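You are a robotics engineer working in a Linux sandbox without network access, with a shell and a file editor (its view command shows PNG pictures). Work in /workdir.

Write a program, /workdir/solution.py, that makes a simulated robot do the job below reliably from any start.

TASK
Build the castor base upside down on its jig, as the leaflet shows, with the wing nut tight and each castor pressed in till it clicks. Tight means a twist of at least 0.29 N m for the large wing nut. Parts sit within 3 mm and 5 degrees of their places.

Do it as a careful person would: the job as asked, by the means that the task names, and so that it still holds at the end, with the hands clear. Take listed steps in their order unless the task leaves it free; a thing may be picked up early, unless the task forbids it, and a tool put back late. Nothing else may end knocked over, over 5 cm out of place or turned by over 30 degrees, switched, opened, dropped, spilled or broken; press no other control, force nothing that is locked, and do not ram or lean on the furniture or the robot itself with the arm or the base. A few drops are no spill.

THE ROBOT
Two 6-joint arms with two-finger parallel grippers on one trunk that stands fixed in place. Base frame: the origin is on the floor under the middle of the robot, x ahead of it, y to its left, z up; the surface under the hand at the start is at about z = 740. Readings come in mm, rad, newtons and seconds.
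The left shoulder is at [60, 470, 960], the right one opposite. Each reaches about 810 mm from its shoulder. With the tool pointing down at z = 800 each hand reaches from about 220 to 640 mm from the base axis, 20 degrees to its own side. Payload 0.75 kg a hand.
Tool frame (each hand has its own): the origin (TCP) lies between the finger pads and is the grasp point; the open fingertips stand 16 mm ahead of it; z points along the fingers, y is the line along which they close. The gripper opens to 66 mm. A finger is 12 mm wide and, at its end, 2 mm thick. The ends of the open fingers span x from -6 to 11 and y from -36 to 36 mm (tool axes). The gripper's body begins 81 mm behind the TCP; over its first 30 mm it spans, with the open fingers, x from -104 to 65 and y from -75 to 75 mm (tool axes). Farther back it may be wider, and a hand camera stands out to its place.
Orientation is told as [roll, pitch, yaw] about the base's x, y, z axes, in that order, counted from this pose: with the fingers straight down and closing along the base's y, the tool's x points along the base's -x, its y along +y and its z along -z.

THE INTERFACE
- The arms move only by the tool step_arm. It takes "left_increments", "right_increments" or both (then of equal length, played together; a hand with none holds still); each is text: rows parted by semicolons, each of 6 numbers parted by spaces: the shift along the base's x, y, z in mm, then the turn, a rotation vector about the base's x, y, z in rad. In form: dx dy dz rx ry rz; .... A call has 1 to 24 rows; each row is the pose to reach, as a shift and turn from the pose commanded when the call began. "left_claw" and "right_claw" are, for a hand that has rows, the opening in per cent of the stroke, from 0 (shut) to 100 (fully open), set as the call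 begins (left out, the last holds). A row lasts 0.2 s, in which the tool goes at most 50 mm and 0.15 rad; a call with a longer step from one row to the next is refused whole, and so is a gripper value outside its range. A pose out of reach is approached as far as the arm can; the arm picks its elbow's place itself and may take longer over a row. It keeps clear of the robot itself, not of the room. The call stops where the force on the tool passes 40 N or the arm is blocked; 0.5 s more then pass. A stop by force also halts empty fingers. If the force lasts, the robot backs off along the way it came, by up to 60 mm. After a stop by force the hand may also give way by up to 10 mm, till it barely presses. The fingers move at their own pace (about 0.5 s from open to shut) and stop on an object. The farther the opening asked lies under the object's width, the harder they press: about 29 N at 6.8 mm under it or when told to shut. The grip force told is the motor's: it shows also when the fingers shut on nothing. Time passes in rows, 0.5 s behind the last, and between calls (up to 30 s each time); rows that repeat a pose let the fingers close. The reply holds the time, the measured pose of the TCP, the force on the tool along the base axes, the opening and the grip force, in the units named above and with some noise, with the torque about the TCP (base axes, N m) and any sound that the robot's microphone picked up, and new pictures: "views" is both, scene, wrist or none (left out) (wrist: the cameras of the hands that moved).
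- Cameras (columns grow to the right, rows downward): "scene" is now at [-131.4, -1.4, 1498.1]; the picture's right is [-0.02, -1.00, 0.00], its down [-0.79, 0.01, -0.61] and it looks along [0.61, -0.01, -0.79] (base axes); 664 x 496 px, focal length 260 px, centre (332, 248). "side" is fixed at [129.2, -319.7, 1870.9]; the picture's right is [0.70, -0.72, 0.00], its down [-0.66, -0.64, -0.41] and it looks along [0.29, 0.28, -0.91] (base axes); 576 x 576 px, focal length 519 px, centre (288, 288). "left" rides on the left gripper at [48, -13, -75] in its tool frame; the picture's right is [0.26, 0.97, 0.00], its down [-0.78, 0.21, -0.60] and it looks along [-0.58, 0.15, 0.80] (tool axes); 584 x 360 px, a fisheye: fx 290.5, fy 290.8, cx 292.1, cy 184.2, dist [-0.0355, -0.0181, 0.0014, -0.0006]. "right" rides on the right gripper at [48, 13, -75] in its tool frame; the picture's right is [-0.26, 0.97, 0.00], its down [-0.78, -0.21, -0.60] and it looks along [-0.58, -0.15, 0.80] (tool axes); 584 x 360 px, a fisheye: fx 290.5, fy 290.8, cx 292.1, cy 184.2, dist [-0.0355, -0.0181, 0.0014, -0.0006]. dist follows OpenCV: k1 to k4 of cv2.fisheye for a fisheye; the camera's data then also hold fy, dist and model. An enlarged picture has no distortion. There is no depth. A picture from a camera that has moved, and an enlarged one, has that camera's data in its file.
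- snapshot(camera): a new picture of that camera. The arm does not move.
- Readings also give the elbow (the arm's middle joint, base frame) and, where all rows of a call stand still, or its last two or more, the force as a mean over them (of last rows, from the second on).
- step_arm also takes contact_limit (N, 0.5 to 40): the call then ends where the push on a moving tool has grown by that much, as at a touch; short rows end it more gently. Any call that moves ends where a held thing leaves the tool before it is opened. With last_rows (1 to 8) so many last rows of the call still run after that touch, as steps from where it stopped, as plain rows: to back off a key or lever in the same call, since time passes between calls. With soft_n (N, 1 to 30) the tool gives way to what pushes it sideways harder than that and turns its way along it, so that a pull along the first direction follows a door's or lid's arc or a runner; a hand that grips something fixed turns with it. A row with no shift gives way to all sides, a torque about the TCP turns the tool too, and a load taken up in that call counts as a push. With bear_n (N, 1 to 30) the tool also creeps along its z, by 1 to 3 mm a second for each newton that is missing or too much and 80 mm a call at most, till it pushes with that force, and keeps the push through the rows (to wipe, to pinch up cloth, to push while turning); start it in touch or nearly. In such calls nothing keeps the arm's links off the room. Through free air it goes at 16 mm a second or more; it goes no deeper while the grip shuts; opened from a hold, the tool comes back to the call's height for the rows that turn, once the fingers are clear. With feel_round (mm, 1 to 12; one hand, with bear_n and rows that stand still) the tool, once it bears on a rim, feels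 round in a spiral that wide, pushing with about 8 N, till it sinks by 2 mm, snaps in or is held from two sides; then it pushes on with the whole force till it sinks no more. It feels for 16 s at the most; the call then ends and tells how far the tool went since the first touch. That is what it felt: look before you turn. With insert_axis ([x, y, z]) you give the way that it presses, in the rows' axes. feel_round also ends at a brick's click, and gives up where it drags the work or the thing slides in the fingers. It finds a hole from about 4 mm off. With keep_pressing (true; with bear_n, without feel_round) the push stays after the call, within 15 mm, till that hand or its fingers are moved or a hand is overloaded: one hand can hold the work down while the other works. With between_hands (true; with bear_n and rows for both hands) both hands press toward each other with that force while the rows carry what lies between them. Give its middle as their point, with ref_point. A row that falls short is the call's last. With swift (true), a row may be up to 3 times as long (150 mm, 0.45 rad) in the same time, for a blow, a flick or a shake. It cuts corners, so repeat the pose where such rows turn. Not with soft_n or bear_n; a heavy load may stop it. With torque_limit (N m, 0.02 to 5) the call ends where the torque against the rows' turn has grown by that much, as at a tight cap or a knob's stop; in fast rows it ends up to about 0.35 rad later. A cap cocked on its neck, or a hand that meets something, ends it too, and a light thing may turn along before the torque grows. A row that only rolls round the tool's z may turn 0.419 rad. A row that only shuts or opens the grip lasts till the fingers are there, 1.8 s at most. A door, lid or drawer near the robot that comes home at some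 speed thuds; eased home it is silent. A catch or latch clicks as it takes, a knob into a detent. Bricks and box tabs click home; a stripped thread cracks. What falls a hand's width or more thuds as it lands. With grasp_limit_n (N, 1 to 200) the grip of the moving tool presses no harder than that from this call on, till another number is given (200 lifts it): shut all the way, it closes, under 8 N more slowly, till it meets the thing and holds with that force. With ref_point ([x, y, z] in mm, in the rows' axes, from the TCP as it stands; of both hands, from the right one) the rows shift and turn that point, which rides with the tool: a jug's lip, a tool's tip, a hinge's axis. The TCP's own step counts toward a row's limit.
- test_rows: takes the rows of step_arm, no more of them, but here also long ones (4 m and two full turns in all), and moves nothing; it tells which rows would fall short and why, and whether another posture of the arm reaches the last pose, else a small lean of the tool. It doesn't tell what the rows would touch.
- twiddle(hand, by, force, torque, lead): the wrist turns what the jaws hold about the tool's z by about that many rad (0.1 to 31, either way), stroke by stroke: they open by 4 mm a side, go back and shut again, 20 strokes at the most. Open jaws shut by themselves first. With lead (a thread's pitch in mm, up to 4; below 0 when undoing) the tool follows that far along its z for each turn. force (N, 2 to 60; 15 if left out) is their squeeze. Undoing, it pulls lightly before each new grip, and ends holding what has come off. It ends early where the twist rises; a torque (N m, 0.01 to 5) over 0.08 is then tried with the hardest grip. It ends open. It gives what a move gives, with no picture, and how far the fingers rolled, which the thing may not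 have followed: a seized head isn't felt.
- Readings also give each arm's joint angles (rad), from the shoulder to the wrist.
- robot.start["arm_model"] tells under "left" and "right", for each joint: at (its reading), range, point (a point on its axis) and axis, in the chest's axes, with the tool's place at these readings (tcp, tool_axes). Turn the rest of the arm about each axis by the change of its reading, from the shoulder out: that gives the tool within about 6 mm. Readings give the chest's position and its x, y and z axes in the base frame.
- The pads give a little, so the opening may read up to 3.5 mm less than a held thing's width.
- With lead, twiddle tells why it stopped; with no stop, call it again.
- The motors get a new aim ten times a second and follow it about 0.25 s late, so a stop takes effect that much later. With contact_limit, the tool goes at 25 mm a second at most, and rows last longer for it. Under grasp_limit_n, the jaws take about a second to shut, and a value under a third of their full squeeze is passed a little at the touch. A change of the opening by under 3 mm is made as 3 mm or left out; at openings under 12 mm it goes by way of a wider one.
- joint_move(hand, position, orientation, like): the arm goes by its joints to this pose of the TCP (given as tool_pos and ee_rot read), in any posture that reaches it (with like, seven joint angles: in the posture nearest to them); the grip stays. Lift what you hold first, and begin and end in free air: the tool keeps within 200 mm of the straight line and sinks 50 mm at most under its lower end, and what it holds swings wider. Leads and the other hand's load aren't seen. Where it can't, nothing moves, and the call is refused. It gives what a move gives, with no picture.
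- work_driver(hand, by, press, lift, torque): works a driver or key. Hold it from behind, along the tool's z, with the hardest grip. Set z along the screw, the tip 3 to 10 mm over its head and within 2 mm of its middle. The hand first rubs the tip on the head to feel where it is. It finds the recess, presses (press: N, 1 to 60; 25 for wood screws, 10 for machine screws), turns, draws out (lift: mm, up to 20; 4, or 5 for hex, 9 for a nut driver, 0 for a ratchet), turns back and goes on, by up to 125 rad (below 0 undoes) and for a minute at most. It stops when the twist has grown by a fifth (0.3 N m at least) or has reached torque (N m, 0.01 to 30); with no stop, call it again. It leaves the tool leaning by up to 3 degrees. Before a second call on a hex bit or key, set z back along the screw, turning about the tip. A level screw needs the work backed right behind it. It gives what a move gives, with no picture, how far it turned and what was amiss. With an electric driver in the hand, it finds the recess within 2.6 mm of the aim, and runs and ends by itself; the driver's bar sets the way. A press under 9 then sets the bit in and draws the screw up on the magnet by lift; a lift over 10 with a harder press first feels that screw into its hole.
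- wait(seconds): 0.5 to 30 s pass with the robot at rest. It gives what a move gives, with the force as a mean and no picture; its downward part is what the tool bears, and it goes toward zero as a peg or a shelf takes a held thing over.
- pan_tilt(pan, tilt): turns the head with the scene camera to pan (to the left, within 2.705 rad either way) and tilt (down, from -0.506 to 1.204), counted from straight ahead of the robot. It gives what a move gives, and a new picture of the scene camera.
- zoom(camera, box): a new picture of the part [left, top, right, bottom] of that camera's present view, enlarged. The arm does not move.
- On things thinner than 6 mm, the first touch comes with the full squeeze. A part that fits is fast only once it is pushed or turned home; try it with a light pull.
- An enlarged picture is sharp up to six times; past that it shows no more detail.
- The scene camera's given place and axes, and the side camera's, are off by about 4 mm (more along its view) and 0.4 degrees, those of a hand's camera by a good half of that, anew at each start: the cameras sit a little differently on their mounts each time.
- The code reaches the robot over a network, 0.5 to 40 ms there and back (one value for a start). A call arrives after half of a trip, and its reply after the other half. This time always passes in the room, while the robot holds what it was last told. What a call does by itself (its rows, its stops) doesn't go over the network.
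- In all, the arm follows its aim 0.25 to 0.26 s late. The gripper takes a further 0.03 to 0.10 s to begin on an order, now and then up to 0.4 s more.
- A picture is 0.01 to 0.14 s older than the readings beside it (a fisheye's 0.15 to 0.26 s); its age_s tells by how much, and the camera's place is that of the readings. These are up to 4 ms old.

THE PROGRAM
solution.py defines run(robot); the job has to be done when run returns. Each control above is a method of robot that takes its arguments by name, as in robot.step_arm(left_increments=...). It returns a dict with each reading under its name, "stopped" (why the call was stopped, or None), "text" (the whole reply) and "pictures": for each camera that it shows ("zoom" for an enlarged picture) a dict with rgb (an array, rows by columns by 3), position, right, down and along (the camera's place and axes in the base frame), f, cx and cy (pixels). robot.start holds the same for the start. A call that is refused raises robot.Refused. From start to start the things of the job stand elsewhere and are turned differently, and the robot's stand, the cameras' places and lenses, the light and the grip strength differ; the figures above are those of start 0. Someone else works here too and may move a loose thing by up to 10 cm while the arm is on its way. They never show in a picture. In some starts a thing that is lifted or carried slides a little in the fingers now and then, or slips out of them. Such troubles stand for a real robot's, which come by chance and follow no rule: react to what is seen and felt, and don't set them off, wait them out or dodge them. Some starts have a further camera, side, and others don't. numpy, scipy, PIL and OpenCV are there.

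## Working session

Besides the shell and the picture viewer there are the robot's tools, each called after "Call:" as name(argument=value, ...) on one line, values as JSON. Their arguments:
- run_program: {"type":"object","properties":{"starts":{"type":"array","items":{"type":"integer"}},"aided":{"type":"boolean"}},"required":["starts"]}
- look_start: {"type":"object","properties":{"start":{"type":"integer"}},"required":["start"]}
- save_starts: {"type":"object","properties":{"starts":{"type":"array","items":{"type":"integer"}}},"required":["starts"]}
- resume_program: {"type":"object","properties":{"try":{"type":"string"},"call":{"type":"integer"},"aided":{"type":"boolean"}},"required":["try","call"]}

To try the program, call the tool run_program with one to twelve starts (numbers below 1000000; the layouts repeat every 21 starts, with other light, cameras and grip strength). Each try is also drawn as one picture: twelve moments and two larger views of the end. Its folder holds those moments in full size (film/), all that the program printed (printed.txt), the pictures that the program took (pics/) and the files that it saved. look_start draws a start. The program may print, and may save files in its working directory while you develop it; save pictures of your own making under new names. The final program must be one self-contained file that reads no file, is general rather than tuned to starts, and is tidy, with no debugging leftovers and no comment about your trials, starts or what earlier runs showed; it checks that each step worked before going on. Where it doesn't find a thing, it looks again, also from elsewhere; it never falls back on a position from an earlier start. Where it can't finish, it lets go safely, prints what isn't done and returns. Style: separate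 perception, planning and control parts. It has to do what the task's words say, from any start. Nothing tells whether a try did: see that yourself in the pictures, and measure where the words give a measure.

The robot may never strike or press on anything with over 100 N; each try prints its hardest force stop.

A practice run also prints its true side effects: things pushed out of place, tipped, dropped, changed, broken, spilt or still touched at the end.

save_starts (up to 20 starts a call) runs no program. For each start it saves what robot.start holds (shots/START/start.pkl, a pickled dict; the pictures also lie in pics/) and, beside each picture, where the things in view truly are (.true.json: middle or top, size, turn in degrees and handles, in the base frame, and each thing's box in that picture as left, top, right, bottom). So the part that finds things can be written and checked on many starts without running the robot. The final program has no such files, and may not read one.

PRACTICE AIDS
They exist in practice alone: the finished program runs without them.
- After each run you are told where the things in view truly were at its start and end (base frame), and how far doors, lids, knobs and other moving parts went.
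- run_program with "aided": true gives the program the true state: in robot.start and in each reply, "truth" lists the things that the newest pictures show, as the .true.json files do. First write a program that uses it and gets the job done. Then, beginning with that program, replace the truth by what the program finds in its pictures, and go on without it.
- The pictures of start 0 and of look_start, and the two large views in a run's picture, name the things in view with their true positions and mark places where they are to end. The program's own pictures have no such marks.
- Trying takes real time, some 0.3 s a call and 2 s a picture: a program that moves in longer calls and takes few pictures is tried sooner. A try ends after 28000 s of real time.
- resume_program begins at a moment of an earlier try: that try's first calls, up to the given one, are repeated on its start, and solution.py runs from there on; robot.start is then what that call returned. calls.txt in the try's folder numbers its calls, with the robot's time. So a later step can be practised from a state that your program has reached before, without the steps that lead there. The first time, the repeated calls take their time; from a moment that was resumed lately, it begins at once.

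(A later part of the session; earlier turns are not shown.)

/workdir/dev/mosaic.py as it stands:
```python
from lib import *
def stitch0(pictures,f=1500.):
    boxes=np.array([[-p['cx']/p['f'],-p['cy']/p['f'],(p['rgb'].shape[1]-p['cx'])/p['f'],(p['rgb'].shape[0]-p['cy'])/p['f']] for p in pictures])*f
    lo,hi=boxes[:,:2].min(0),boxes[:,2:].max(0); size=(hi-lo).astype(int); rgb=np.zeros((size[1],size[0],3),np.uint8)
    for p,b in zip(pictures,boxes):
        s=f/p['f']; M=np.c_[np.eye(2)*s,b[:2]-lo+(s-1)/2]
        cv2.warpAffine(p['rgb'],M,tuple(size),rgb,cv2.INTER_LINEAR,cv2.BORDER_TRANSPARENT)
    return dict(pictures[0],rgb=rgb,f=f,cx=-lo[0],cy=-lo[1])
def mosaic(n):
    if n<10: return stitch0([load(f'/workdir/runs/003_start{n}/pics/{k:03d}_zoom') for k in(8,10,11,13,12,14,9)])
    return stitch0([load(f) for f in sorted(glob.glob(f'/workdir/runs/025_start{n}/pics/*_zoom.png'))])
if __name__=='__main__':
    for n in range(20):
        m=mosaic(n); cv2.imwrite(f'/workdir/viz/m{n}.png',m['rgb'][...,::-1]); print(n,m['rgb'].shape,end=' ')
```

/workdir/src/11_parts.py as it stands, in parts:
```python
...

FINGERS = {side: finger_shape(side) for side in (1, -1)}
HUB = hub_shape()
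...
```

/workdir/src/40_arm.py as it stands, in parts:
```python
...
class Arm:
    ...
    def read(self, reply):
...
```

```bash
cd /workdir; cat src/31_space.py src/32_grips.py src/33_plan.py
```

```text
def box_points(xs, ys, zs):
    """Points on the faces of a box."""
    grid = np.array(list(itertools.product(
        *(np.linspace(low, high, 2 + (high - low) // 20) for low, high in (xs, ys, zs)))))
    return grid[((grid == grid.min(0)) | (grid == grid.max(0))).any(1)]


FINGER_POINTS = np.array([
    (x, y, TIP[2] - back) for back in (0, 3, 6, 10, 15, 21, 28, 36, 46, 61, 78)
    for x in np.linspace(-1.5 - 0.35 * min(back, 61), 9 + 0.3 * min(back, 61), 3 + back // 20)
    for y in (0.1 * min(back, 61), min(2 + 0.39 * back, 23))])
PALM_POINTS = np.vstack([           # of the right hand: its rail, its two cameras and its wrist
    box_points((-28, 28), (-80, 80), (-112, -75)), box_points((39, 69), (-1, 29), (-98, -67)),
    box_points((-110, -57), (-27, 27), (-138, -92)), box_points((-42, 42), (-42, 42), (-240, -170))[::2]])


def hand_points(chain, *openings):
    """Points all over a hand, in the tool's frame, with the fingers at each of some openings."""
    fingers = [(FINGER_POINTS + EY * opening / 2) * [1, side, 1] for opening in openings for side in (1, -1)]
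    return np.vstack([PALM_POINTS * [1, -chain.outward, 1], *fingers])


def look_pose(tool):
    """Where the hand's camera has a good view of what the tool is to grip."""
    return tool @ shift(10, 0, -65)


class Space:
    """The free room over the work top. What is free at a pose is free all the way up from it."""

    PRICES = {0: 4.0, 2: 2.0, 4: 0.8, 8: 0.25, 12: 0.0}     # of a hand with so many mm round it
    MARGIN, GAP = 12, 20                                    # beside and under a hand on its way
    DETOURS = sorted(itertools.product(np.arange(0, 0.9, 0.04), (0, 0.2, 0.45, 0.7)),
                     key=lambda detour: detour[0] + 0.3 * detour[1])

    def __init__(self, scene, without=(), assembly=True):
        bodies = scene.loose + scene.fixtures + (scene.assembly() if assembly else [])
        self.relief = Relief([body for body in bodies if body not in without], scene.ground)
        self.maps = {}

    def heights(self, margin):
        if margin not in self.maps:
            self.maps[margin] = self.relief.widened(margin)
        return self.maps[margin]

    def clearance(self, poses, points):
        """How high some points, at each pose, are over whatever is near them."""
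        world = apply(poses, points)
        return (world[..., 2] - self.heights(self.MARGIN)[Relief.cells(world)]).min(-1)

    def crowding(self, poses, points):
        """The price of each pose for the narrowness round some points; infinite where they hit."""
        prices = np.full(len(poses), np.inf)
        for first in range(0, len(poses), 1000):
            world = apply(poses[first:first + 1000], points)
            cells = np.ravel_multi_index(Relief.cells(world), Relief.SIZE)
            for margin, price in self.PRICES.items():
                room = (world[..., 2] - self.heights(margin).take(cells)).min(1)
                prices[first:first + 1000][room > margin / 4] = price
        return prices

    def rate(self, chain, tools, openings, widths):
        """The cost of gripping or letting go at each of some tool poses, coming from above."""
        steep = -tools[:, 2, 2]
        costs = np.where((steep > 0.45) & (abs(tools[:, 2, 1]) < 0.3), 1 - steep, np.inf)
        able = np.flatnonzero(np.isfinite(costs))
        q = chain.solve(tools[able])
        costs[able] += chain.strain(q)
        for other in (raised(tools[able], 70), look_pose(tools[able])):
            near = chain.solve(other)
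            costs[able[~chain.allows(near, 0.04) | (abs(near - q).max(1) > 0.8)]] = np.inf
        jaws = np.broadcast_to(np.c_[openings, widths], (len(tools), 2))
        for pair in np.unique(jaws[np.isfinite(costs)], axis=0):
            able = np.isfinite(costs) & (jaws == pair).all(1)
            costs[able] += self.crowding(tools[able], hand_points(chain, *pair))
        return costs

    def above(self, pose, points):
        """The pose, raised till the points are well clear of everything."""
        return raised(pose, float(np.clip(self.GAP - self.clearance(pose, points), 0, 110)))

    def climb(self, chain, q, points):
        """The joint angles on the way up from q, as far as is needed and within reach."""
        pose, path = chain.forward(q), [q]
        rise = self.above(pose, points)[2, 3] - pose[2, 3]
        for height in np.linspace(0, rise, 1 + math.ceil((rise - 2) / 28))[1:]:
            higher = chain.solve(raised(pose, height))
            if not chain.allows(higher) or abs(higher - path[-1]).max() > 0.6:
                break
            path.append(higher)
        return path

    def route(self, chain, start, end, points):
        """Joint angles from start to end: up, across as low as is safe, and down; or None."""
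        up, down = self.climb(chain, start, points), self.climb(chain, end, points)
        ends = np.array([up[-1], down[-1]])
        least = min(self.GAP - 6, self.clearance(chain.forward(ends), points).min() - 2)
        for lift, fold in self.DETOURS:
            path = self.arch(chain, *ends, np.array([0, -lift, fold, 0, 0, 0]))
            if (chain.allows(path[1:-1], -0.05).all()
                    and self.clearance(chain.forward(path), points).min() > max(least, 0)):
                return [*up[1:], *path[3::3], *down[-2::-1]]
        return None

    @staticmethod
    def arch(chain, start, end, bulge):
        """Joint angles from start to end, with a bulge between: three for each row of a move."""
        def sampled(count):
            share = np.linspace(0, 1, count + 1)[:, None]
            return start + (end - start) * share + bulge * np.minimum(4 * np.minimum(share, 1 - share), 1)
        coarse = sampled(8)
        poses = chain.reading(coarse)
        steps = np.array([difference(a, b) for a, b in zip(poses[1:], poses)])
        rows = max(np.linalg.norm(steps[:, :3], axis=1).max() / 40, abs(np.diff(coarse, axis=0)).max() / 0.22,
                   np.linalg.norm(steps[:, 3:], axis=1).max() / 0.125) * 8
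        return sampled(3 * max(1, math.ceil(rows)))


NEVER = math.inf


def fan(point, closings, approach, tilts, width, room, cost=0.0, seating=lambda axes: NEVER, presses=False):
    """Grips on a point: closing along each of some lines, coming in at each tilt about that line.

    room is how much wider than the part the fingers open; seating gives, for the tool's axes in
    the part's frame, what it costs more to put the part in with that grip.
    """
    for closing, tilt, side in itertools.product(closings, tilts, (1, -1)):
        along = rot(np.asarray(closing) * tilt * DEG) @ approach
        axes = np.c_[np.cross(side * closing, along), side * closing, along]
        yield frame(axes, point - axes @ PAD), width, min(width + room, 66), cost, seating(axes), presses


def spokes(angles, axis=EZ, first=EY):
    return [rot(axis * angle * DEG) @ first for angle in angles]


def from_above(extra=0.0, camera_on_top=0.4):
    """A seating cost that favours the hand's camera looking in under the part."""
    return lambda axes: extra + (axes[2, 0] > 0.05) * camera_on_top if axes[2, 2] < -0.6 else NEVER


class Grips:
    """The ways to hold a kind of part; each field has an entry for each grip."""

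    def __init__(self, *fans):
        fields = map(np.array, zip(*itertools.chain(*fans)))
        self.poses, self.widths, self.openings, self.costs, self.seating, self.presses = fields

    def rate(self, space, chain, poses, among=None):
        """The cost of each grip (columns) on a part at each of some poses (rows)."""
        among = np.ones(len(self.poses), bool) if among is None else among
        costs = np.full((len(poses), len(among)), NEVER)
        tools = (poses[:, None] @ self.poses[among]).reshape(-1, 4, 4)
        jaws = (np.tile(field[among], len(poses)) for field in (self.openings, self.widths))
        costs[:, among] = space.rate(chain, tools, *jaws).reshape(len(poses), -1)
        return costs


def leg_grips():
    def head_in_sight(extra):
        return lambda axes: extra + 1.5 * axes[0, 2] ** 2 if axes[0, 0] > 0 else NEVER
    tilts = range(-35, 36, 7)
    for room, cost in ((22, 0), (12, 0.7)):
        yield fan((-45, 0, 24), [EY], -EZ, tilts, 34.6, room, cost, head_in_sight(0))
        yield fan((-20, 0, 22), [EY], -EZ, tilts, 32.6, room, cost, head_in_sight(0.6))
        yield fan((8, 0, 20), [EY], -EZ, tilts, 30.3, room, cost)
        yield fan((SOCKET, 0, 26), spokes((-30, 0, 30)), -EZ, range(-30, 31, 15), 33.9, room, cost + 1.5)


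def castor_grips():
    def stem_in_sight(extra):
        return lambda axes: extra if axes[2, 0] < 0 else NEVER
    for side in (1, -1):
        for tilt, extra in ((28, 1.0), (35, 0), (40, 0.1), (45, 0.4)):      # the fork: firm enough to press
            yield fan(AXLE - 2 * EZ, [EX], side * EY, [-side * tilt], 44.4, 20, 0, stem_in_sight(extra), True)
        yield fan(AXLE - 2 * EZ, [EX], side * EY, -side * np.arange(-30, 16, 15), 44.4, 20)
        yield fan(AXLE - side * 15.5 * EY, spokes(range(0, 180, 15), EY, EX), side * EY,
                  range(-40, 41, 20), 40, 16)                               # the upper wheel's tread
    yield fan(AXLE, [EY], -EZ, range(0, 360, 15), 42.4, 18, 0,              # the wheels' faces
              lambda axes: 5 + (axes[0, 0] > 0) if axes[2, 2] < -0.7 else NEVER)


def bush_grips():
    around = spokes(range(0, 180, 15))
    yield fan((0, 0, 23.5), around, -EZ, range(-48, 49, 12), 25, 17, 0, from_above())
    yield fan((0, 0, 23.5), around, -EZ, range(-36, 37, 18), 25, 8, 0.7, from_above())
    yield fan((0, 0, 23.5), around, -EZ, (-80, -64, 64, 80), 25, 17, 0.3)
    yield fan((0, 0, 9), around, EZ, (-50, -35, 0, 35, 50), 16, 20, 0.5)


def nut_grips():
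    for room, cost in ((20, 0), (10, 0.7)):
        yield fan((0, 0, 9), spokes((-15, 0, 15)), -EZ, range(-40, 41, 8), 23, room, cost, from_above())
        yield fan((0, 0, 9), spokes((-30, 30)), -EZ, range(-24, 25, 8), 23, room, cost + 0.2, from_above())
    yield fan((0, 0, 19), [EX], -EZ, range(0, 360, 12), 49.6, 16, 1.0, from_above(1.0))


def washer_grips():
    around = spokes(range(0, 180, 15))
    yield fan((0, 0, 1.5), around, -EZ, range(-32, 33, 8), 30, 18, 0, from_above())
    for tilt in range(-32, 33, 8):      # for a washer that lies flat: with the fingertips just clear
        height = 4.3 * math.cos(tilt * DEG) + 5.3 * abs(math.sin(tilt * DEG)) + 0.3
        yield fan((0, 0, height), around, -EZ, [tilt], 30, 18, 1.5, from_above())


GRIPS = {
    LEG: Grips(*leg_grips()), CASTOR: Grips(*castor_grips()), BUSH: Grips(*bush_grips()),
    NUT: Grips(*nut_grips()), WASHER: Grips(*washer_grips()),
    DISC: Grips(fan((0, 0, 12), spokes(range(0, 180, 15)), -EZ, range(-40, 41, 8), 40, 18, 0,
                    from_above(camera_on_top=3)))}


@dataclasses.dataclass
class Move:
    """Taking a loose part: to its seat, or to a staging place if there is one."""

    cost: float
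    arm: "Arm"
    body: Body
    onward: np.ndarray          # for each grip, the cost of going on with it
    staging: "Staging" = None


class Staging:
    """The free places where a part may be put down, and the cost of going on from each."""

    PENALTY = 4.0               # for each time that a part is put down and taken again

    def __init__(self, scene, arms, body, finish):
        """finish has, for each arm, the cost of seating the part with each grip."""
        space, grips = Space(scene, [body]), GRIPS[body.shape]
        self.poses, self.costs = self.places(scene, space, arms, body)
        rates = {arm: grips.rate(space, arm.chain, self.poses) for arm in arms}
        self.onward = {arm: np.full(len(grips.poses), NEVER) for arm in arms}
        self.values = self.costs
        for _ in range(2 if len(self.poses) else 0):
            self.values = self.costs + self.PENALTY + np.min([
                (rates[arm] + grips.costs + np.minimum(finish[arm], self.onward[arm])).min(1)
                for arm in arms], 0)
            self.onward = {arm: (rates[arm] + self.values[:, None]).min(0) for arm in arms}

    @staticmethod
    def places(scene, space, arms, body):
        """Some poses of the part on the bare work top, and what each costs for lack of room."""
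        shape, grid = body.shape, Relief.grid()
        free = Relief.within(scene.top, 25) & (space.relief.height < TABLE + 1)
        room = cv2.distanceTransform(free.astype(np.uint8), cv2.DIST_L2, 5) * Relief.CELL
        spots = []
        for arm in arms:
            reach = np.linalg.norm((grid - arm.chain.shoulder)[..., :2], axis=-1)
            merit = np.minimum(room, shape.radius + 60) - 0.25 * np.maximum(abs(reach - 410) - 70, 0)
            merit[(room < min(shape.radius, 30) + 8) | (reach > 680)] = -np.inf
            for _ in range(4):
                if np.isfinite(merit.max()):
                    spots.append(grid[np.unravel_index(merit.argmax(), merit.shape)])
                    merit[np.linalg.norm(grid - spots[-1], axis=-1) < 70] = -np.inf
        rests = resting(shape, [*STAGING_UPS[shape], body.pose[2, :3]], 18)
        extra = np.where(np.arange(len(rests)) < len(rests) - 18, 0.0, 3.0)
        poses = (shift(np.reshape(spots, (-1, 1, 3))) @ rests).reshape(-1, 4, 4)
        poses[:, :2, 3] -= (poses[:, :3, :3] @ shape.middle)[:, :2]
        least = room[Relief.cells(apply(poses, shape.cloud))].min(1)
        costs = np.tile(extra, len(spots)) + np.maximum(45 - least, 0) / 25
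        return poses[least > 8], costs[least > 8]

    def best(self, space, arm, load):
        """The place for a part as it is held, or None."""
        costs = self.values + space.rate(arm.chain, self.poses @ inverse(load.held), load.opening, load.width)
        return self.poses[costs.argmin()] if np.isfinite(costs).any() else None


STAGING_UPS = {LEG: [EZ], DISC: [EZ], WASHER: [EZ], NUT: [EZ], BUSH: [EZ, (1, 0, 0.2)], CASTOR: [EY, -EY]}


class Planner:
    """Chooses the part, the arm, the grip and the seat, and how to turn the hub for them."""

    STEP = 6 * DEG              # of the hub's turns

    def __init__(self, scene, arms):
        self.scene, self.arms = scene, arms
        self.sectors = {}

    def seats(self, shape):
        """The slot and the pose of each way in which a part may go into an empty seat."""
        spins = FITTINGS[shape].spins
        pairs = list(itertools.product(self.scene.empty(shape), turn(EZ, np.arange(spins) * 2 * math.pi / spins)))
        return ([slot for slot, _ in pairs],
                np.array([self.scene.hub.pose @ seat_pose(shape, slot) @ spin for slot, spin in pairs]))

    def seating_costs(self, space, arm, shape, seats):
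        """The cost of each seat (rows) with each grip, and of the pressing that may be left to do."""
        grips = GRIPS[shape]
        costs = grips.seating + grips.rate(space, arm.chain, raised(seats, max(FITTINGS[shape].end, 0)),
                                           np.isfinite(grips.seating))
        left = costs[:, grips.presses].min(1) if grips.presses.any() else np.zeros(len(seats))
        return costs + np.where(grips.presses, 0, left[:, None]), left

    def seat_for(self, arm, load):
        """The best slot and pose for a part as it is held, or None."""
        space, (slots, seats) = Space(self.scene), self.seats(load.shape)
        tools = raised(seats, max(FITTINGS[load.shape].end, 0)) @ inverse(load.held)
        costs = space.rate(arm.chain, tools, load.opening, load.width)
        if not load.presses:
            costs += self.seating_costs(space, arm, load.shape, seats)[1]
        costs += 0.05 * abs(arm.chain.solve(tools) - arm.q).max(1)
        return (slots[costs.argmin()], seats[costs.argmin()]) if np.isfinite(costs).any() else None

    def taking_costs(self, body, arms, without=()):
        """For each arm, the cost of each grip on a loose part."""
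        space, grips = Space(self.scene, [body, *without]), GRIPS[body.shape]
        return {arm: grips.costs + grips.rate(space, arm.chain, body.pose[None])[0] for arm in arms}

    def grip_for(self, move, nearness):
        """The number of the best grip for a move, or None; nearness favours the present posture."""
        arm = move.arm
        costs = self.taking_costs(move.body, [arm])[arm] + move.onward
        looks = arm.chain.solve(look_pose(move.body.pose @ GRIPS[move.body.shape].poses))
        costs += nearness * np.linalg.norm(looks - arm.q, axis=1)
        return costs.argmin() if np.isfinite(costs).any() else None

    def fitting_move(self, bodies):
        """The best next move toward seating one of some loose parts of a kind, or None."""
        shape, space = bodies[0].shape, Space(self.scene)
        seats = self.seats(shape)[1]
        finish = {arm: self.seating_costs(space, arm, shape, seats)[0].min(0) for arm in self.arms}
        taking = {body: self.taking_costs(body, self.arms) for body in bodies if not self.scene.lying_on(body)}
        moves = [Move((costs[arm] + finish[arm]).min(), arm, body, finish[arm])
                 for body, costs in taking.items() for arm in self.arms]
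        for body in sorted(taking, key=lambda body: min(costs.min() for costs in taking[body].values())):
            if not any(move.cost < Staging.PENALTY + 2 or move.staging for move in moves):
                moves += self.staging_moves(body, finish)
        moves = [move for move in moves if move.cost < NEVER]
        return min(moves, key=lambda move: move.cost) if moves else self.freeing_move(bodies)

    def staging_moves(self, body, finish):
        staging, taking = Staging(self.scene, self.arms, body, finish), self.taking_costs(body, self.arms)
        moves = [Move((taking[arm] + staging.onward[arm]).min(), arm, body, staging.onward[arm], staging)
                 for arm in self.arms]
        return [move for move in moves if move.cost < NEVER]

    def clearing_move(self, body):
        """The best move that puts a part down elsewhere, where it is easy to take again; or None."""
        grips = GRIPS[body.shape]
        moves = [] if self.scene.lying_on(body) else self.staging_moves(body, dict.fromkeys(self.arms, grips.seating))
        return min(moves, key=lambda move: move.cost) if moves else None

    def freeing_move(self, bodies):
        """A move that takes away what lies on one of some parts or keeps the fingers off it."""
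        for body in bodies:
            near = [other for other in self.scene.loose if other is not body
                    and norm(other.centre - body.centre) < other.shape.radius + body.shape.radius + 40]
            gains = {other: min(costs.min() for costs in self.taking_costs(body, self.arms, [other]).values())
                     for other in near}
            for other in self.scene.lying_on(body) or sorted(near, key=gains.get):
                if move := self.clearing_move(other):
                    return move
        return None

    def sector(self, arm, shape):
        """An arm's strain at a seat, for each STEP of the seat's direction from the hub."""
        if (arm, shape) not in self.sectors:
            grips, fitting = GRIPS[shape], FITTINGS[shape]
            good = grips.seating < 0.5
            spins = turn(EZ, np.arange(0, fitting.spins, 2) * 2 * math.pi / fitting.spins)
            tools = seat_pose(shape, 0) @ spins[:, None] @ grips.poses[good]
            costs = grips.seating[good] + 1 + tools[..., 2, 2]
            self.sectors[arm, shape] = np.array([
                (costs + arm.chain.strain(arm.chain.solve(shift(self.scene.centre) @ turn(EZ, angle) @ tools))).min()
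                for angle in np.arange(0, 2 * math.pi - 0.01, self.STEP)])
        return self.sectors[arm, shape]

    def hub_turn(self, bodies):
        """How far to turn the hub so that empty seats for these parts come within easy reach."""
        shape, scene = bodies[0].shape, self.scene
        if FITTINGS[shape].count == 1 or len(scene.empty(LEG)) == FITTINGS[LEG].count:
            return 0.0
        arm = min(self.arms, key=lambda arm: min(norm(body.centre - arm.chain.shoulder) for body in bodies))
        sector = self.sector(arm, shape)
        turns = np.arange(-30, 31) * self.STEP
        angles = heading(scene.hub.pose[:, 0]) + turns[:, None] + np.array(scene.empty(shape)) * 72 * DEG
        excess = np.interp(angles, np.arange(len(sector)) * self.STEP, np.minimum(sector - sector.min(), 9),
                           period=2 * math.pi)
        if excess[turns == 0].min() < 1.0:
            return 0.0
        merit = (np.clip(1.6 - excess, 0, None) * (excess < 0.8)).sum(1) - 0.25 * abs(turns)
        merit -= 0.08 * abs(wrap(scene.turned + turns))
        for way in (1, -1):
            push = self.push(way * math.pi)
            merit -= np.where(turns * way > (abs(push.angle) if push else 0), 0.7 if push else NEVER, 0)
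        return turns[merit.argmax()]

    def push(self, angle):
        """The fingertip's push on a leg that turns the hub by as much of an angle as it can; or None."""
        scene, way = self.scene, np.sign(angle)
        turns = turn(EZ, np.linspace(0, angle, 2 + int(abs(angle) / self.STEP)))
        pushes = []
        for arm, (shape, slot), radius, tilt, roll in itertools.product(
                self.arms, scene.fitted, (165, 120), (0, 15, 30), (0, math.pi)):
            if shape is LEG:
                axes = rot(EY * tilt * DEG) @ DOWN @ rot(EZ * roll)
                flank = 18.03 - (radius - 59.5) * 0.0406 + 4.5 + (165 - radius) * 0.03
                tool = turn(EZ, slot * 72 * DEG) @ frame(axes, [radius, -way * flank, 36] - axes @ TIP)
                path = scene.hub.pose @ turns @ tool
                start = shift(scene.hub.pose[:3, :3] @ rot(EZ * slot * 72 * DEG) @ EY * -way * 17) @ path[0]
                q = arm.chain.solve(np.r_[[raised(start, 80)], path])
                jumps = abs(np.diff(q, axis=0)).max(1) > 0.7
                costs = np.maximum.accumulate(np.where(jumps, NEVER, arm.chain.strain(q[1:])))
                count = (costs < 2.5).sum() * arm.chain.allows(q[0])
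                if count >= min(4, len(turns)):
                    done = angle * (count - 1) / (len(turns) - 1)
                    pushes.append(Push(costs[count - 1] * 0.1 + (165 - radius) / 200 - abs(done),
                                       arm, slot, done, start, path[:count]))
        space, bare = Space(scene), Space(scene, assembly=False)
        for push in sorted(pushes, key=lambda push: push.cost):
            points = hand_points(push.arm.chain, 0)
            if (space.crowding(push.start[None], points)[0] < 1 and space.crowding(push.path[:1], PALM_POINTS)[0] < 3
                    and bare.crowding(push.path, points).max() < 3):
                return push
        return None

    def fork(self):
        """The arm and the least tilt with which it reaches the nut at ease."""
        for tilt in np.arange(8, 40) * DEG:
            for arm in self.arms:
                fork = Fork(arm, self.scene.centre, tilt)
                q = arm.chain.solve(np.array([fork.pose(STUD_TOP), fork.pose(STUD_TOP + 40)]))
                if q[0, 2] > 0.7 and arm.chain.allows(q).all():
                    return fork
        return None

    def brace(self, fork):
        """The other arm and its tool pose for holding a leg's end, well clear of the fork; or None."""
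        arm = next(arm for arm in self.arms if arm is not fork.arm)
        swept = apply(fork.pose(STUD_TOP + 10) @ turn(EZ, np.arange(18) * 20 * DEG), hand_points(fork.arm.chain, 66))
        tree, points, options = KDTree(swept.reshape(-1, 3)), hand_points(arm.chain, 60), []
        grips = Grips(fan((SOCKET - 2, 0, 22), spokes((-20, 0, 20)), -EZ, range(-40, 41, 8), 33.9, 26))
        for slot in range(FITTINGS[LEG].count):
            leg = self.scene.hub.pose @ seat_pose(LEG, slot)
            costs = grips.rate(Space(self.scene, assembly=False), arm.chain, leg[None])[0]
            for cost, tool in zip(costs, leg @ grips.poses):
                if cost < NEVER and (gap := tree.query(apply(tool, points))[0].min()) > 20:
                    options.append((cost + max(70 - gap, 0) / 15, slot, tool))
        return (arm, *min(options, key=lambda option: option[0])[1:]) if options else None


@dataclasses.dataclass
class Push:
    """Turning the hub by an angle, with shut fingers on the side of the leg in a slot."""

    cost: float
    arm: "Arm"
    slot: int
    angle: float
    start: np.ndarray           # the tool's pose a little off the leg
    path: np.ndarray


@dataclasses.dataclass
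class Fork:
    """An arm that turns the nut with its fingers astride it, by rolling its tilted hand."""

    arm: "Arm"
    centre: np.ndarray
    tilt: float

    def pose(self, height):
        """The tool's pose, unrolled, with the fingertips about this high over the work top."""
        away = heading(self.centre - self.arm.chain.shoulder)
        axes = rot(EZ * away) @ rot(-EY * self.tilt) @ DOWN
        return frame(axes, self.centre + (height + 5) * EZ - axes[:, 2] * (TIP[2] - 5 / math.cos(self.tilt)))

    def roll_for(self, nut):
        """The roll to start a stroke from: with the fingers square to the wings."""
        rolls = np.arange(-2.9, 0.3, 0.02)
        closing = (self.pose(0) @ turn(EZ, rolls))[:, :3, 1]
        return rolls[abs(closing @ nut[:3, 0]).argmin()]
```

```bash
cd /workdir; cat src/40_arm.py; cat dev/dbg.py; cat dev/p1.py; cat dev/h1.py; ls dev
```

```text
# ======================================================================================
# Control
# ======================================================================================

class Trouble(Exception):
    """A step that did not go as planned."""


class Arm:
    """One arm: where it truly is, and how its soft joints are brought where they should be."""

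    PLAY = np.array([0.12, 0.8, 0.45, 0.2, 0.3, 0.25]) * DEG     # a joint trails its aim by this
    GIVE = np.array([0, 2, 1, 3, 2, 0]) * 1e-3 * DEG            # sag for each mm of lever
    STROKE = 66.0

    def __init__(self, rig, side):
        self.rig, self.side = rig, side
        start = rig.robot.start
        self.chain = Chain(start["arm_model"][side], start["chest position"])
        self.read(start)
        self.mount = inverse(self.chain.reading(self.q)) @ View(start["pictures"][side]).told
        self.bias = np.zeros(6)                     # where the joints rest, beyond their sag
        self.aim = self.q - self.sag(self.q)        # the joint angles that were last commanded
        self.synced = False                         # whether those are known, not just guessed
        self.stopped = None

    def read(self, reply):
        side = self.side
        axes = Rotation.from_euler("xyz", reply[side + "_ee_rot"]).as_matrix() @ DOWN
        coarse = np.array(reply[side + "_joint angles"])[Chain.JOINTS]
        fine = self.chain.angles(frame(axes, reply[side + "_tool_pos"]))
        self.q = fine if fine is not None and abs(fine - coarse).max() < 0.02 else coarse
        self.opening = reply[side + "_grip_width"]
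        self.squeeze = reply[side + "_finger_force"]
        self.force = np.array(reply[side + "_ft_force"])
        self.torque = np.array(reply[side + "_torque"])

    @property
    def pose(self):
        return self.chain.forward(self.q)

    def sag(self, q):
        return self.bias - self.chain.jacobian(q)[2] * self.GIVE

    def send(self, aims, opening=None, **options):
        """Commands a row for each set of joint angles; tells whether all of them ran."""
        if opening is not None:
            options[self.side + "_claw"] = float(np.clip(100 * opening / self.STROKE, 0, 100))
        for first in range(0, len(aims), 24):
            chunk, origin = aims[first:first + 24], self.chain.reading(self.aim)
            rows = [difference(self.chain.reading(aim), origin) for aim in chunk]
            options[self.side + "_increments"] = "; ".join(
                " ".join(f"{value:.4f}" for value in row) for row in rows)
            reply = self.rig.call("step_arm", **options)
            self.stopped = reply["stopped"] or ("out of reach" in reply["text"] and "out of reach")
            if self.stopped:
                self.lose_aim()
                return False
            self.aim = chunk[-1]
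        return True

    def lose_aim(self):
        """Takes up from the readings, after the robot has changed the commanded pose itself."""
        self.aim, self.synced = self.q - self.sag(self.q), False

    def sync(self, q=None):
        """Commands a pose outright, in free air, so that the steps from it are known again."""
        q = self.q if q is None else q
        aim = q - self.sag(q)
        pose = self.chain.reading(aim)
        angles = Rotation.from_matrix(pose[:3, :3] @ DOWN).as_euler("xyz")
        reply = self.rig.call("joint_move", hand=self.side, position=pose[:3, 3].tolist(),
                              orientation=angles.tolist(), like=np.insert(aim, 2, 0).tolist())
        self.aim, self.synced = aim, True
        if reply["stopped"] or abs(self.q - q).max() > 0.1:
            self.lose_aim()

    def follow(self, path, pace=45.0, rest=2, free=True, **options):
        """Takes the joints along a list of angles, leading each by what its friction holds back.

        pace is the longest step of a row; free says that the hand ends in free air, where the
        way the joints trail tells what was truly commanded.
        """
        aims, last = [self.aim], self.q
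        held, way = self.q.copy(), np.zeros(6)
        lead = np.clip(self.aim - self.q + self.sag(self.q), -self.PLAY, self.PLAY)
        for goal in path:
            way = np.where(abs(goal - held) > 0.04 * DEG, np.sign(goal - held), 0)
            held, lead = np.where(way, goal, held), np.where(way, way * self.PLAY, lead * 0.5)
            aims += self.rows_between(aims[-1], goal - self.sag(goal) + lead, last, goal, pace)
            last = goal
        done = self.send(aims[1:] + aims[-1:] * rest, **options)
        if done and free:
            trailing = self.aim - self.q + self.sag(self.q)
            expected = np.where(way, way * self.PLAY, np.clip(trailing, -self.PLAY, self.PLAY))
            self.bias = self.bias + (expected - trailing) * 0.55
        return done

    def rows_between(self, old, new, start, goal, pace):
        """Aims from old to new, so many that the move from start to goal keeps to the pace."""
        count = max(1, math.ceil(norm(difference(*map(self.chain.reading, (goal, start)))[:3])
                                 / pace - 0.1))
        while True:
            aims = [old + (new - old) * k / count for k in range(count + 1)]
            poses = [self.chain.reading(aim) for aim in aims]
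            steps = np.array([difference(a, b) for a, b in zip(poses[1:], poses)])
            excess = max(np.linalg.norm(steps[:, :3], axis=1).max() / 48,
                         np.linalg.norm(steps[:, 3:], axis=1).max() / 0.145,
                         abs(new - old).max() / count / 0.25)
            if excess <= 1:
                return aims[1:]
            count = max(count + 1, int(count * excess))

    def line(self, goal, pace=30.0, **options):
        """Takes the tool straight to a pose."""
        start = self.pose
        step = difference(goal, start)
        count = max(1, math.ceil(max(norm(step[:3]) / min(pace, 36), norm(step[3:]) / 0.11)))
        return self.trace([blend(start, goal, (k + 1) / count) for k in range(count)], **options)

    def trace(self, poses, **options):
        path = [self.chain.solve(pose, -0.04) for pose in poses]
        if any(q is None for q in path) or abs(np.diff([self.q] + path, axis=0)).max() > 1.5:
            raise Trouble("a move is out of reach")
        return self.follow(path, **options)

    def settle(self, goal, across=0.6, along=1.5, lean=0.6 * DEG, tries=5, point=(0, 0, 0)):
        """Nudges the joints till a point of the tool is at its place in the goal."""
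        for count in range(tries + 1):
            miss = apply(goal, point) - apply(self.pose, point)
            if (norm(miss[:2]) < across and abs(miss[2]) < along
                    and norm(difference(goal, self.pose)[3:]) < lean):
                return True
            if count < tries:
                self.follow([self.q + self.nudge(goal, point, across, along, lean)], rest=0)
        return False

    def nudge(self, goal, point, across, along, lean):
        """The joints' step toward a goal, leaving alone those that need not move."""
        pose, jacobian = self.pose, self.chain.jacobian(self.q)
        jacobian[:3] += np.cross(jacobian[3:].T, pose[:3, :3] @ point).T
        miss = np.r_[apply(goal, point) - apply(pose, point), difference(goal, pose)[3:]]
        scale = 1 / np.array([across, across, along, lean, lean, lean])
        jacobian, miss = jacobian * scale[:, None], miss * scale
        jitter = np.linalg.norm(jacobian * self.PLAY * 0.3, axis=0) ** 2
        best, least = np.zeros(6), math.inf
        for moving in map(np.array, itertools.product((False, True), repeat=6)):
            if moving.any():
                step = np.zeros(6)
                step[moving] = np.linalg.lstsq(jacobian[:, moving], miss, rcond=None)[0]
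                cost = norm(jacobian @ step - miss) ** 2 + jitter[moving].sum() * 0.3
                if cost < least and abs(step).max() < 0.3:
                    best, least = step, cost
        return best

    def grip(self, opening, rows=1, **options):
        return self.send([self.aim] * rows, opening, **options)

    def fingers(self):
        """The fingers as bodies in the tool's frame."""
        return [Body(shift(0, side * self.opening / 2, 0), shape=FINGERS[side]) for side in (1, -1)]

    def picture(self, points=None):
        """An enlarged picture from the hand's camera that takes in some points, or the fingers."""
        camera, box = self.pose @ self.mount, np.array([[92.0, 0.0], [492.0, 360.0]])
        if points is not None:
            lens, local = self.rig.robot.start["pictures"][self.side], apply(inverse(camera), points)
            pixels = unit(local[:, :2]) * np.arccos(unit(local)[:, 2:]) * lens["f"] * 0.985
            pixels += [lens["cx"], lens["cy"]]
            middle = (pixels.min(0) + pixels.max(0)) / 2
            size = np.array(np.shape(lens["rgb"])[1::-1])
            half = np.minimum(np.maximum(np.ptp(pixels, axis=0) / 2, 55), [200, size[1] / 2])
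            middle = np.clip(middle, half, size - half)
            box = np.array([middle - half, middle + half])
        reply = self.rig.call("zoom", camera=self.side, box=box.ravel().round(1).tolist())
        view = View(reply["pictures"]["zoom"], Body(camera))
        view.covers = [(b.shape, inverse(self.mount) @ b.pose, True) for b in self.fingers()]
        return view


class Rig:
    """The robot: both arms and the head."""

    def __init__(self, robot):
        self.robot, self.arms, self.text = robot, [], ""
        self.left, self.right = self.arms = [Arm(self, "left"), Arm(self, "right")]

    def call(self, control, **arguments):
        try:
            reply = getattr(self.robot, control)(**arguments)
        except self.robot.Refused as refusal:
            raise Trouble(f"{control} was refused: {refusal}") from refusal
        if "left_tool_pos" in reply:
            self.text = reply["text"]
            for arm in self.arms:
                arm.read(reply)
        return reply
import pickle,time,base64,zlib,traceback,os
np.set_printoptions(precision=2,suppress=True,linewidth=170)
U=np.array([1,1,1,57.3,57.3,57.3])
LOG=[]; NOTES=[]
class Proxy:
    def __init__(s,robot): s._r=robot; s.start=robot.start; s.Refused=robot.Refused; s.n=0; s.t=robot.start.get('t',0); Proxy.me=s
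    def __getattr__(s,name):
        if name.startswith('_'): raise AttributeError(name)
        def call(**k):
            try: r=getattr(s._r,name)(**k)
            except s.Refused as e: LOG.append(dict(name=name,args=k,refused=str(e))); raise
            s.n+=1; s.t=r.get('t',s.t)
            keep={a:b for a,b in r.items() if a not in('pictures','arm_model')}
            keep['pictures']={c:{**p,'rgb':cv2.imencode('.png',np.ascontiguousarray(p['rgb']))[1].tobytes() if 0 else None} for c,p in r.get('pictures',{}).items()}
            LOG.append(dict(name=name,args=k,reply=keep,n=s.n)); return r
        return call
def note(*a):
    line='[%d %.0fs] '%(Proxy.me.n,Proxy.me.t)+' '.join(('%.2f'%x if isinstance(x,float) else str(x)) for x in a); NOTES.append(line)
    with open('notes.txt','a') as f: f.write(line+'\n')
def snap(name,view,bodies):
    im=view.rgb.copy()
    for b in bodies:
        pl,tg,_=visible_edges(view,b,bodies)
        if not len(pl): continue
        px,n,_=edge_pixels(view,b,pl,tg); o,t=match_edges(view,px,n,1.)
        for p,tt in zip(px,t): cv2.circle(im,(int(round(p[0])),int(round(p[1]))),1,(0,255,0) if tt>.4 else (255,0,0),-1)
    cv2.imwrite('s%03d_%s.jpg'%(Proxy.me.n,name),im[...,::-1],[1,88])
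def dump(): pickle.dump(LOG,open('log.pkl','wb'))
def run(robot):
    try: main(Proxy(robot))
    except Exception: print(traceback.format_exc()[-900:])
    finally: dump()
# first survey offline -> dev/first{n}.pkl
from mosaic import *
np.set_printoptions(precision=1,suppress=True,linewidth=170)
for n in map(int,sys.argv[1:]):
    t0=time.time(); v=View(mosaic(n)); hub=Body(pickle.load(open(f'/workdir/dev/scene{n}.pkl','rb'))['hub'],shape=HUB)
    v.camera=Body(v.told,[4,4,10,.007,.007,.007]); aim_camera(v,[hub],30); fit([(v,[hub])],(8,5,3,2,1.3,1,1)); v.camera.spread=None
    sc=Scene(hub); Observer(sc).overview(v)
    print(n,{s.name:c for s,c in sc.missing().items() if c},len(sc.fixtures),round(sc.turned/DEG,1),'%.1f'%(time.time()-t0),[b.shape.name for b in sc.in_the_way()],[(b.shape.name,len(sc.lying_on(b))) for b in sc.loose if sc.lying_on(b)])
    pickle.dump(dict(hub=hub.pose,loose=[(b.shape.name,b.pose) for b in sc.loose],fix=[(b.shape.name,b.pose) for b in sc.fixtures],top=sc.top,tall=sc.tall.astype(np.int16),ground=sc.ground.astype(np.int16)),open(f'/workdir/dev/first{n}.pkl','wb'))
    h=Space(sc).relief.height-740; im=cv2.applyColorMap((np.sqrt(h.clip(0,300)/300)*255).astype(np.uint8),cv2.COLORMAP_TURBO); im[~Relief.within(sc.top,0)]//=2
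    cv2.imwrite(f'/workdir/viz/h{n}.png',im[::-1,::-1][40:430,120:860])
def aimR(az,tilt,roll=0): return rot(EZ*az)@rot(-EY*tilt)@DOWN@rot(EZ*roll)
def go(arm,T,**k):
    q=arm.chain.solve(T)
    if q is None: raise Trouble('go: out of reach')
    ok=arm.follow([q],**k)
    if not ok: note('STOP go',arm.stopped)
    return ok
def park(arm): go(arm,frame(aimR(.3*np.sign(arm.chain.shoulder[1]),0),[330,550*np.sign(arm.chain.shoulder[1]),1080]),rest=0)
def campose(arm,point,az,elev,dist,roll=0):
    R=aimR(az,math.pi/2-elev-22*DEG,roll); d=np.array([-math.sin(22*DEG),0,math.cos(22*DEG)])
    return frame(R,np.array(point,float)-R@(arm.mount[:3,3]+d*dist))
def calibrate(rig,hubxy):
    hub=Body(shift(*hubxy,740),None,HUB); cal=Calibration(rig.arms,hub)
    for arm in rig.arms: park(arm)
    for arm in rig.arms:
        az=heading(hub.pose[:3,3]-arm.chain.shoulder); first=True
        for daz,el,d,roll in((0,55,240,0),(.7,45,230,0),(-.7,45,230,0),(0,58,240,1.2),(0,58,240,-1.2)):
            T=campose(arm,hub.pose[:3,3]+50*EZ,az+daz,el*DEG,d,roll)
            if arm.chain.solve(T) is None: note('skip',daz,el,roll); continue
            go(arm,T); v=arm.picture(); m=find_mount(v,arm.mount,arm.fingers())
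            if m: cal.add(arm,m,False)
            g=v.camera.pose.copy(); ok=find_camera(v,hub,.2 if first else .05)
            if ok: cal.add(arm,v.camera,True); first=False
            r=cal.solve(); note('cal',arm.side,bool(m),ok,hub.support,difference(v.camera.pose,g)*U,r[-2:])
        park(arm)
    note('hub',untwist(hub.pose)*U)
    return hub
def corners(body,pad=12):
    p=np.vstack([s.points for s in body.shape.solids]); return apply(body.pose,list(itertools.product(*zip(p.min(0)-pad,p.max(0)+pad))))
def observe(view,shape,pose,spread,covers=(),reach=0,widths=(5,3,2,1.3,1,1)):
    b=Body(pose,spread,shape); old=view.covers; view.covers=old+[(s,p,False) for s,p in covers]
    if reach:
        c=view.camera.pose; d=apply(inverse(c),pose[:3,3])[2]; off,_=best_offset(view,[b],reach*view.f/d); b.pose=shift(c[:3,:2]@off*d/view.f)@b.pose
    fit([(view,[b])],widths); view.covers=old; return b
def headzoom(rig,scene,P,f):
    u,v=View(scene).project(np.array(P,float)); H,W=scene['rgb'].shape[:2]; k=min(6,f/scene['f'])
    return View(rig.call('zoom',camera='scene',box=[u-W/2/k,v-H/2/k,u+W/2/k,v+H/2/k])['pictures']['zoom'])
def state(rig,**more):
    return dict(arms=[dict(off=a.chain.offsets,base=a.chain.base,mount=a.mount,aim=a.aim,bias=a.bias) for a in rig.arms],start=rig.robot.start,**more)
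def save_state(rig,name,**more):
    s=state(rig,**more); s['start']={k:v for k,v in s['start'].items() if k!='truth'}; s['start']['pictures']={c:{**p,'rgb':np.broadcast_to(np.uint8(0),np.shape(p['rgb']))} for c,p in s['start']['pictures'].items()}
    pickle.dump(s,open('st_%s_%d.pkl'%(name,Proxy.me.n),'wb')); note('state',name)
def load_state(robot,f):
    s=pickle.load(open(f,'rb')); now=robot.start; robot.start=s['start']; rig=Rig(robot)
    for a,d in zip(rig.arms,s['arms']): a.chain.offsets,a.chain.base,a.mount,a.aim,a.bias=d['off'],d['base'],d['mount'],d['aim'],d.get('bias',np.zeros(6)); a.read(now)
    return rig,s
PAD=np.array([3.8,0,12.])
def at_pad(R,p): return frame(R,np.array(p,float)-R@PAD)
def back(T,d): return T@shift(0,0,-d)
def pick(arm,shape,pose,R,pt,opening,name,spin=1e-3,covers=(),lift=70,held_spread=[1,.7,1,.05,.08,.05]):
    """R: tool axes in the world, pt: pad point in the thing's frame"""
    T=at_pad(R,apply(pose,pt)); go(arm,raised(back(T,70),60),opening=opening); arm.line(back(T,65)); v=arm.picture(corners(Body(pose,None,shape)))
    b=observe(v,shape,pose,level_spread(pose,4,1.,.005,spin),reach=8,covers=covers); snap(name,v,[b]); note(name,b.support,b.seen,difference(b.pose,pose)*U)
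    R=rot(EZ*difference(b.pose,pose)[5])@R; pose=b.pose; T=at_pad(R,apply(pose,pt))
    arm.line(raised(back(T,10),15)); arm.line(T,pace=10); note('miss',difference(T,arm.pose)*U); arm.settle(T,1,1.2,1.5*DEG,tries=2); note('miss',difference(T,arm.pose)*U,arm.force)
    arm.grip(0,4); note('grip',arm.opening,arm.squeeze,difference(T,arm.pose)*U); held=inverse(arm.pose)@pose; held=shift(0,-apply(held,pt)[1],0)@held
    p=arm.pose; arm.trace([raised(p,z) for z in(5,10,20,40,lift)]); note('lift',arm.opening,arm.force)
    return look_held(arm,shape,held,name+'_held',held_spread)
def look_held(arm,shape,held,name,spread):
    v=arm.picture(corners(Body(arm.pose@held,None,shape))); b=observe(v,shape,arm.pose@held,spread,reach=2); snap(name,v,[b]); note(name,b.support,b.seen,untwist(inverse(held)@inverse(arm.pose)@b.pose)*U,np.sqrt(np.diag(b.covariance))*U)
    return inverse(arm.pose)@b.pose
def level_goal(arm,held,R,p):
    """tool pose near orientation R with the held thing upright at p"""
    own=R@held[:3,:3]; return frame(swing(own[:,2],EZ)@own,p)@inverse(held)
base.py
cal.pkl
cam0.pkl
castor0.pkl
d1.py
d2.py
d3.py
d4.py
d5.py
dbg.py
e_1.py
e_10.py
e_11.py
e_12.py
e_13.py
e_2.py
e_3.py
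e_4.py
e_5.py
e_6.py
e_7.py
e_8.py
e_9.py
e_cal.py
e_cal2.py
e_fric.py
e_model.py
e_survey.py
h1.py
k1.py
leg.pkl
lib.py
m_cal.py
m_castor.py
m_err.py
m_finger.py
m_fric.py
m_grip.py
m_hub.py
m_hub2.py
m_leg.py
m_rack.py
m_rack2.py
m_small.py
mk.sh
mosaic.py
old_kin.py
p1.py
scene0.pkl
scene1.pkl
scene10.pkl
scene11.pkl
scene12.pkl
scene13.pkl
scene14.pkl
scene15.pkl
scene16.pkl
scene17.pkl
scene18.pkl
scene19.pkl
scene2.pkl
scene3.pkl
scene4.pkl
scene5.pkl
scene6.pkl
scene7.pkl
scene8.pkl
scene9.pkl
sim.py
six.py
t.py
t1.py
t2.py
tools.py
truth.py
v1.py
xb.py
```

```bash
cd /workdir; python3 - <<'E'
p='src/11_parts.py'; s=open(p).read()
s=s.replace('''    return hub



def finger_shape''','''    return hub


def finger_shape''')
s=s.replace("FINGERS = {side:","PAD = np.array([3.8, 0.0, 12.0])            # where the fingers bear on a thing, in the tool's frame\nTIP = np.array([3.8, 0.0, 16.2])\nFINGERS = {side:")
open(p,'w').write(s)
E
cat dev/mosaic.py dev/lib.py dev/t.py dev/e_13.py; cd dev; export OMP_NUM_THREADS=1; (python3 p1.py 0 1 2 3 4 5 6 7 8 9 > /tmp/a.txt 2>&1 &  python3 p1.py 10 11 12 13 14 15 16 17 18 19 > /tmp/b.txt 2>&1; wait); cat /tmp/a.txt /tmp/b.txt
```

```text
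from lib import *
def stitch0(pictures,f=1500.):
    boxes=np.array([[-p['cx']/p['f'],-p['cy']/p['f'],(p['rgb'].shape[1]-p['cx'])/p['f'],(p['rgb'].shape[0]-p['cy'])/p['f']] for p in pictures])*f
    lo,hi=boxes[:,:2].min(0),boxes[:,2:].max(0); size=(hi-lo).astype(int); rgb=np.zeros((size[1],size[0],3),np.uint8)
    for p,b in zip(pictures,boxes):
        s=f/p['f']; M=np.c_[np.eye(2)*s,b[:2]-lo+(s-1)/2]
        cv2.warpAffine(p['rgb'],M,tuple(size),rgb,cv2.INTER_LINEAR,cv2.BORDER_TRANSPARENT)
    return dict(pictures[0],rgb=rgb,f=f,cx=-lo[0],cy=-lo[1])
def mosaic(n):
    if n<10: return stitch0([load(f'/workdir/runs/003_start{n}/pics/{k:03d}_zoom') for k in(8,10,11,13,12,14,9)])
    return stitch0([load(f) for f in sorted(glob.glob(f'/workdir/runs/025_start{n}/pics/*_zoom.png'))])
if __name__=='__main__':
    for n in range(20):
        m=mosaic(n); cv2.imwrite(f'/workdir/viz/m{n}.png',m['rgb'][...,::-1]); print(n,m['rgb'].shape,end=' ')
import glob,sys
sys.path.insert(0,'/workdir/dev')
for _f in sorted(glob.glob('/workdir/src/*.py')): exec(compile(open(_f).read(),_f,'exec'))
from tools import load,pics,tile,rect
import pickle,json,time,os
def draw(view,bodies,scale=1,crop=None,gamma=1,pad=15):
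    im=cv2.resize((255*(view.rgb/255.)**gamma).astype(np.uint8),None,fx=scale,fy=scale,interpolation=cv2.INTER_CUBIC); allp=[]
    for b in bodies:
        pl,tg,_=visible_edges(view,b,bodies)
        if not len(pl): continue
        px,n,_=edge_pixels(view,b,pl,tg); o,t=match_edges(view,px,n,1.)
        if crop is None or crop is True or b is crop: allp.append(px)
        for p,tt in zip(px,t):
            q=(p+.5)*scale-.5
            cv2.circle(im,(int(round(q[0])),int(round(q[1]))),1,(0,255,0) if tt>.4 else (255,0,0),-1)
    if crop is not None and allp:
        a=np.vstack(allp); lo=np.maximum((a.min(0)-pad)*scale,0).astype(int); hi=((a.max(0)+pad)*scale).astype(int)
        im=im[lo[1]:hi[1],lo[0]:hi[0]]
    return im
def shapefit(build,P,sight,free,iters=6,widths=(3,2,1.3,1,1,1),prior=3.):
    """build(P)->dict name->Shape; sight: [(view,[bodies with .kind])]; fits params `free` with all poses"""
    for it in range(iters):
        S=build(P)
        for v,g in sight:
            for b in g: b.shape=S[b.kind]
        dS=[build({**P,k:P[k]+1e-3}) for k in free]
        bodies=[b for b in dict.fromkeys(b for v,g in sight for b in(v.camera,*g)) if b.spread is not None]
        sl={b:slice(6*i,6*i+6) for i,b in enumerate(bodies)}; n=6*len(bodies); N=np.zeros((n+len(free),)*2); g_=np.zeros(len(N))
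        N[n:,n:]=np.eye(len(free))/prior**2; w=widths[min(it,len(widths)-1)]; res=[]
        for b in bodies:
            W=np.linalg.inv(b.spread); N[sl[b],sl[b]]=W; g_[sl[b]]=W@untwist(inverse(b.pose)@b.guess)
        for v,g in sight:
            for b in g:
                pl,tg,num=visible_edges(v,b,g)
                if not len(pl): continue
                px,nm,loc=edge_pixels(v,b,pl,tg); o,t=match_edges(v,px,nm,w)
                s=np.c_[nm,-(nm*loc[:,:2]).sum(1)/loc[:,2]]*v.f/loc[:,2:]
                J=np.zeros((len(pl),len(N))); own=s@(v.camera.pose[:3,:3].T@b.pose[:3,:3])
                if v.camera in sl: J[:,sl[v.camera]]=np.c_[-s,np.cross(s,loc)]
                if b in sl: J[:,sl[b]]=np.c_[own,np.cross(pl,own)]
                eye=apply(inverse(b.pose),v.camera.pose[:3,3])
                for k,d in enumerate(dS):
                    p2,_,n2=d[b.kind].facing(eye); m=dict(zip(n2,p2))
                    dp=np.array([m.get(i,p)-p for i,p in zip(num,pl)])/1e-3; dp[np.abs(dp).max(1)>500]=0
                    J[:,n+k]=(dp*own).sum(1)
                Wt=J.T*(t/w**2); N+=Wt@J; g_+=Wt@o; res.append(np.c_[o,t])
        C=np.linalg.inv(N); st=C@g_
        for b in bodies: b.pose=b.pose@twist(st[sl[b]])
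        for k,name in enumerate(free): P[name]+=st[n+k]
    r=np.vstack(res); print('rms',np.sqrt((r[:,0]**2*r[:,1]).sum()/r[:,1].sum()).round(3),'trust',r[:,1].mean().round(2))
    print({k:(round(float(P[k]),2),round(float(np.sqrt(C[n+i,n+i])),2)) for i,k in enumerate(free)})
    S=build(P)
    for v,g in sight:
        for b in g: b.shape=S[b.kind]
    return S
def kb(kind,S,pose,spread=None):
    b=Body(pose,spread,S[kind]); b.kind=kind; return b
#!/usr/bin/env python3
# tile pictures: t.py cols size files...
import sys; sys.path.insert(0,'/workdir/dev')
from tools import *
n,s=int(sys.argv[1]),int(sys.argv[2]); ims=[]
for f in sys.argv[3:]:
    i=np.array(Image.open(f).convert('RGB')); i=cv2.resize(i,None,fx=s/max(i.shape),fy=s/max(i.shape),interpolation=cv2.INTER_AREA)
    cv2.putText(i,os.path.basename(f)[:-4][:22],(3,13),0,.45,(255,255,0),1); ims.append(i)
tile(ims,n,'a.png')
def main(robot):
    rig=Rig(robot)
    for a in rig.arms: park(a)
    scene=rig.call('pan_tilt',pan=0,tilt=.85)['pictures']['scene']; v=View(scene); k=min(6,1500/v.f)
    px=v.project(np.array(list(itertools.product((220,830),(-720,560),(740,800)))))
    lo,hi=np.maximum(px.min(0),0),np.minimum(px.max(0),v.size); tile=v.size/k; n=np.ceil((hi-lo)/tile).astype(int)
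    for x in np.linspace(lo[0],hi[0]-tile[0],n[0]):
        for y in np.linspace(lo[1],hi[1]-tile[1],n[1]): rig.call('zoom',camera='scene',box=[x,y,x+tile[0],y+tile[1]])
0 {} 3 0.0 6.6 ['leg', 'bush'] [('clamp disc', 1)]
1 {} 3 0.0 5.7 ['bush', 'bush'] [('clamp disc', 1)]
2 {} 3 0.0 5.6 ['leg', 'bush', 'bush'] [('clamp disc', 1)]
3 {'leg': 4, 'clamp disc': 1, 'castor': 4, 'bush': 3, 'wing nut': 1} 2 0.0 7.0 [] []
4 {'leg': 5, 'clamp disc': 1, 'castor': 4, 'washer': 1, 'bush': 5, 'wing nut': 1} 1 0.0 4.5 [] []
5 {'leg': 2, 'clamp disc': 1, 'castor': 2, 'bush': 3} 3 0.0 6.9 [] []
6 {'leg': 3, 'clamp disc': 1, 'castor': 3, 'bush': 5, 'wing nut': 1} 3 0.0 6.6 [] []
7 {} 3 0.0 5.5 ['bush', 'bush'] [('clamp disc', 2)]
8 {} 3 0.0 5.1 ['bush'] []
9 {'clamp disc': 1, 'castor': 5, 'bush': 4} 1 1.0 6.7 ['bush'] []
10 {} 3 0.0 5.5 ['bush'] []
11 {} 3 0.0 6.3 ['leg', 'bush', 'bush', 'bush'] [('clamp disc', 1)]
12 {} 3 0.0 6.5 ['bush', 'bush'] []
13 {'leg': 5, 'clamp disc': 1, 'castor': 4, 'bush': 3, 'wing nut': 1} 3 0.0 5.8 [] []
14 {} 3 0.0 7.4 ['leg', 'bush', 'bush'] []
15 {'leg': 4, 'clamp disc': 1, 'castor': 5, 'washer': 1, 'bush': 5, 'wing nut': 1} 0 0.0 2.9 [] []
16 {'leg': 3, 'clamp disc': 1, 'castor': 1, 'bush': 4} 3 0.0 6.7 ['bush'] []
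17 {'clamp disc': 1, 'castor': 4, 'washer': 1, 'bush': 3} 1 0.0 5.5 [] []
18 {} 3 0.0 4.7 ['wing nut'] [('clamp disc', 1)]
19 {'leg': 5, 'clamp disc': 1, 'castor': 5, 'washer': 1, 'bush': 5, 'wing nut': 1} 0 0.0 2.6 [] []
```

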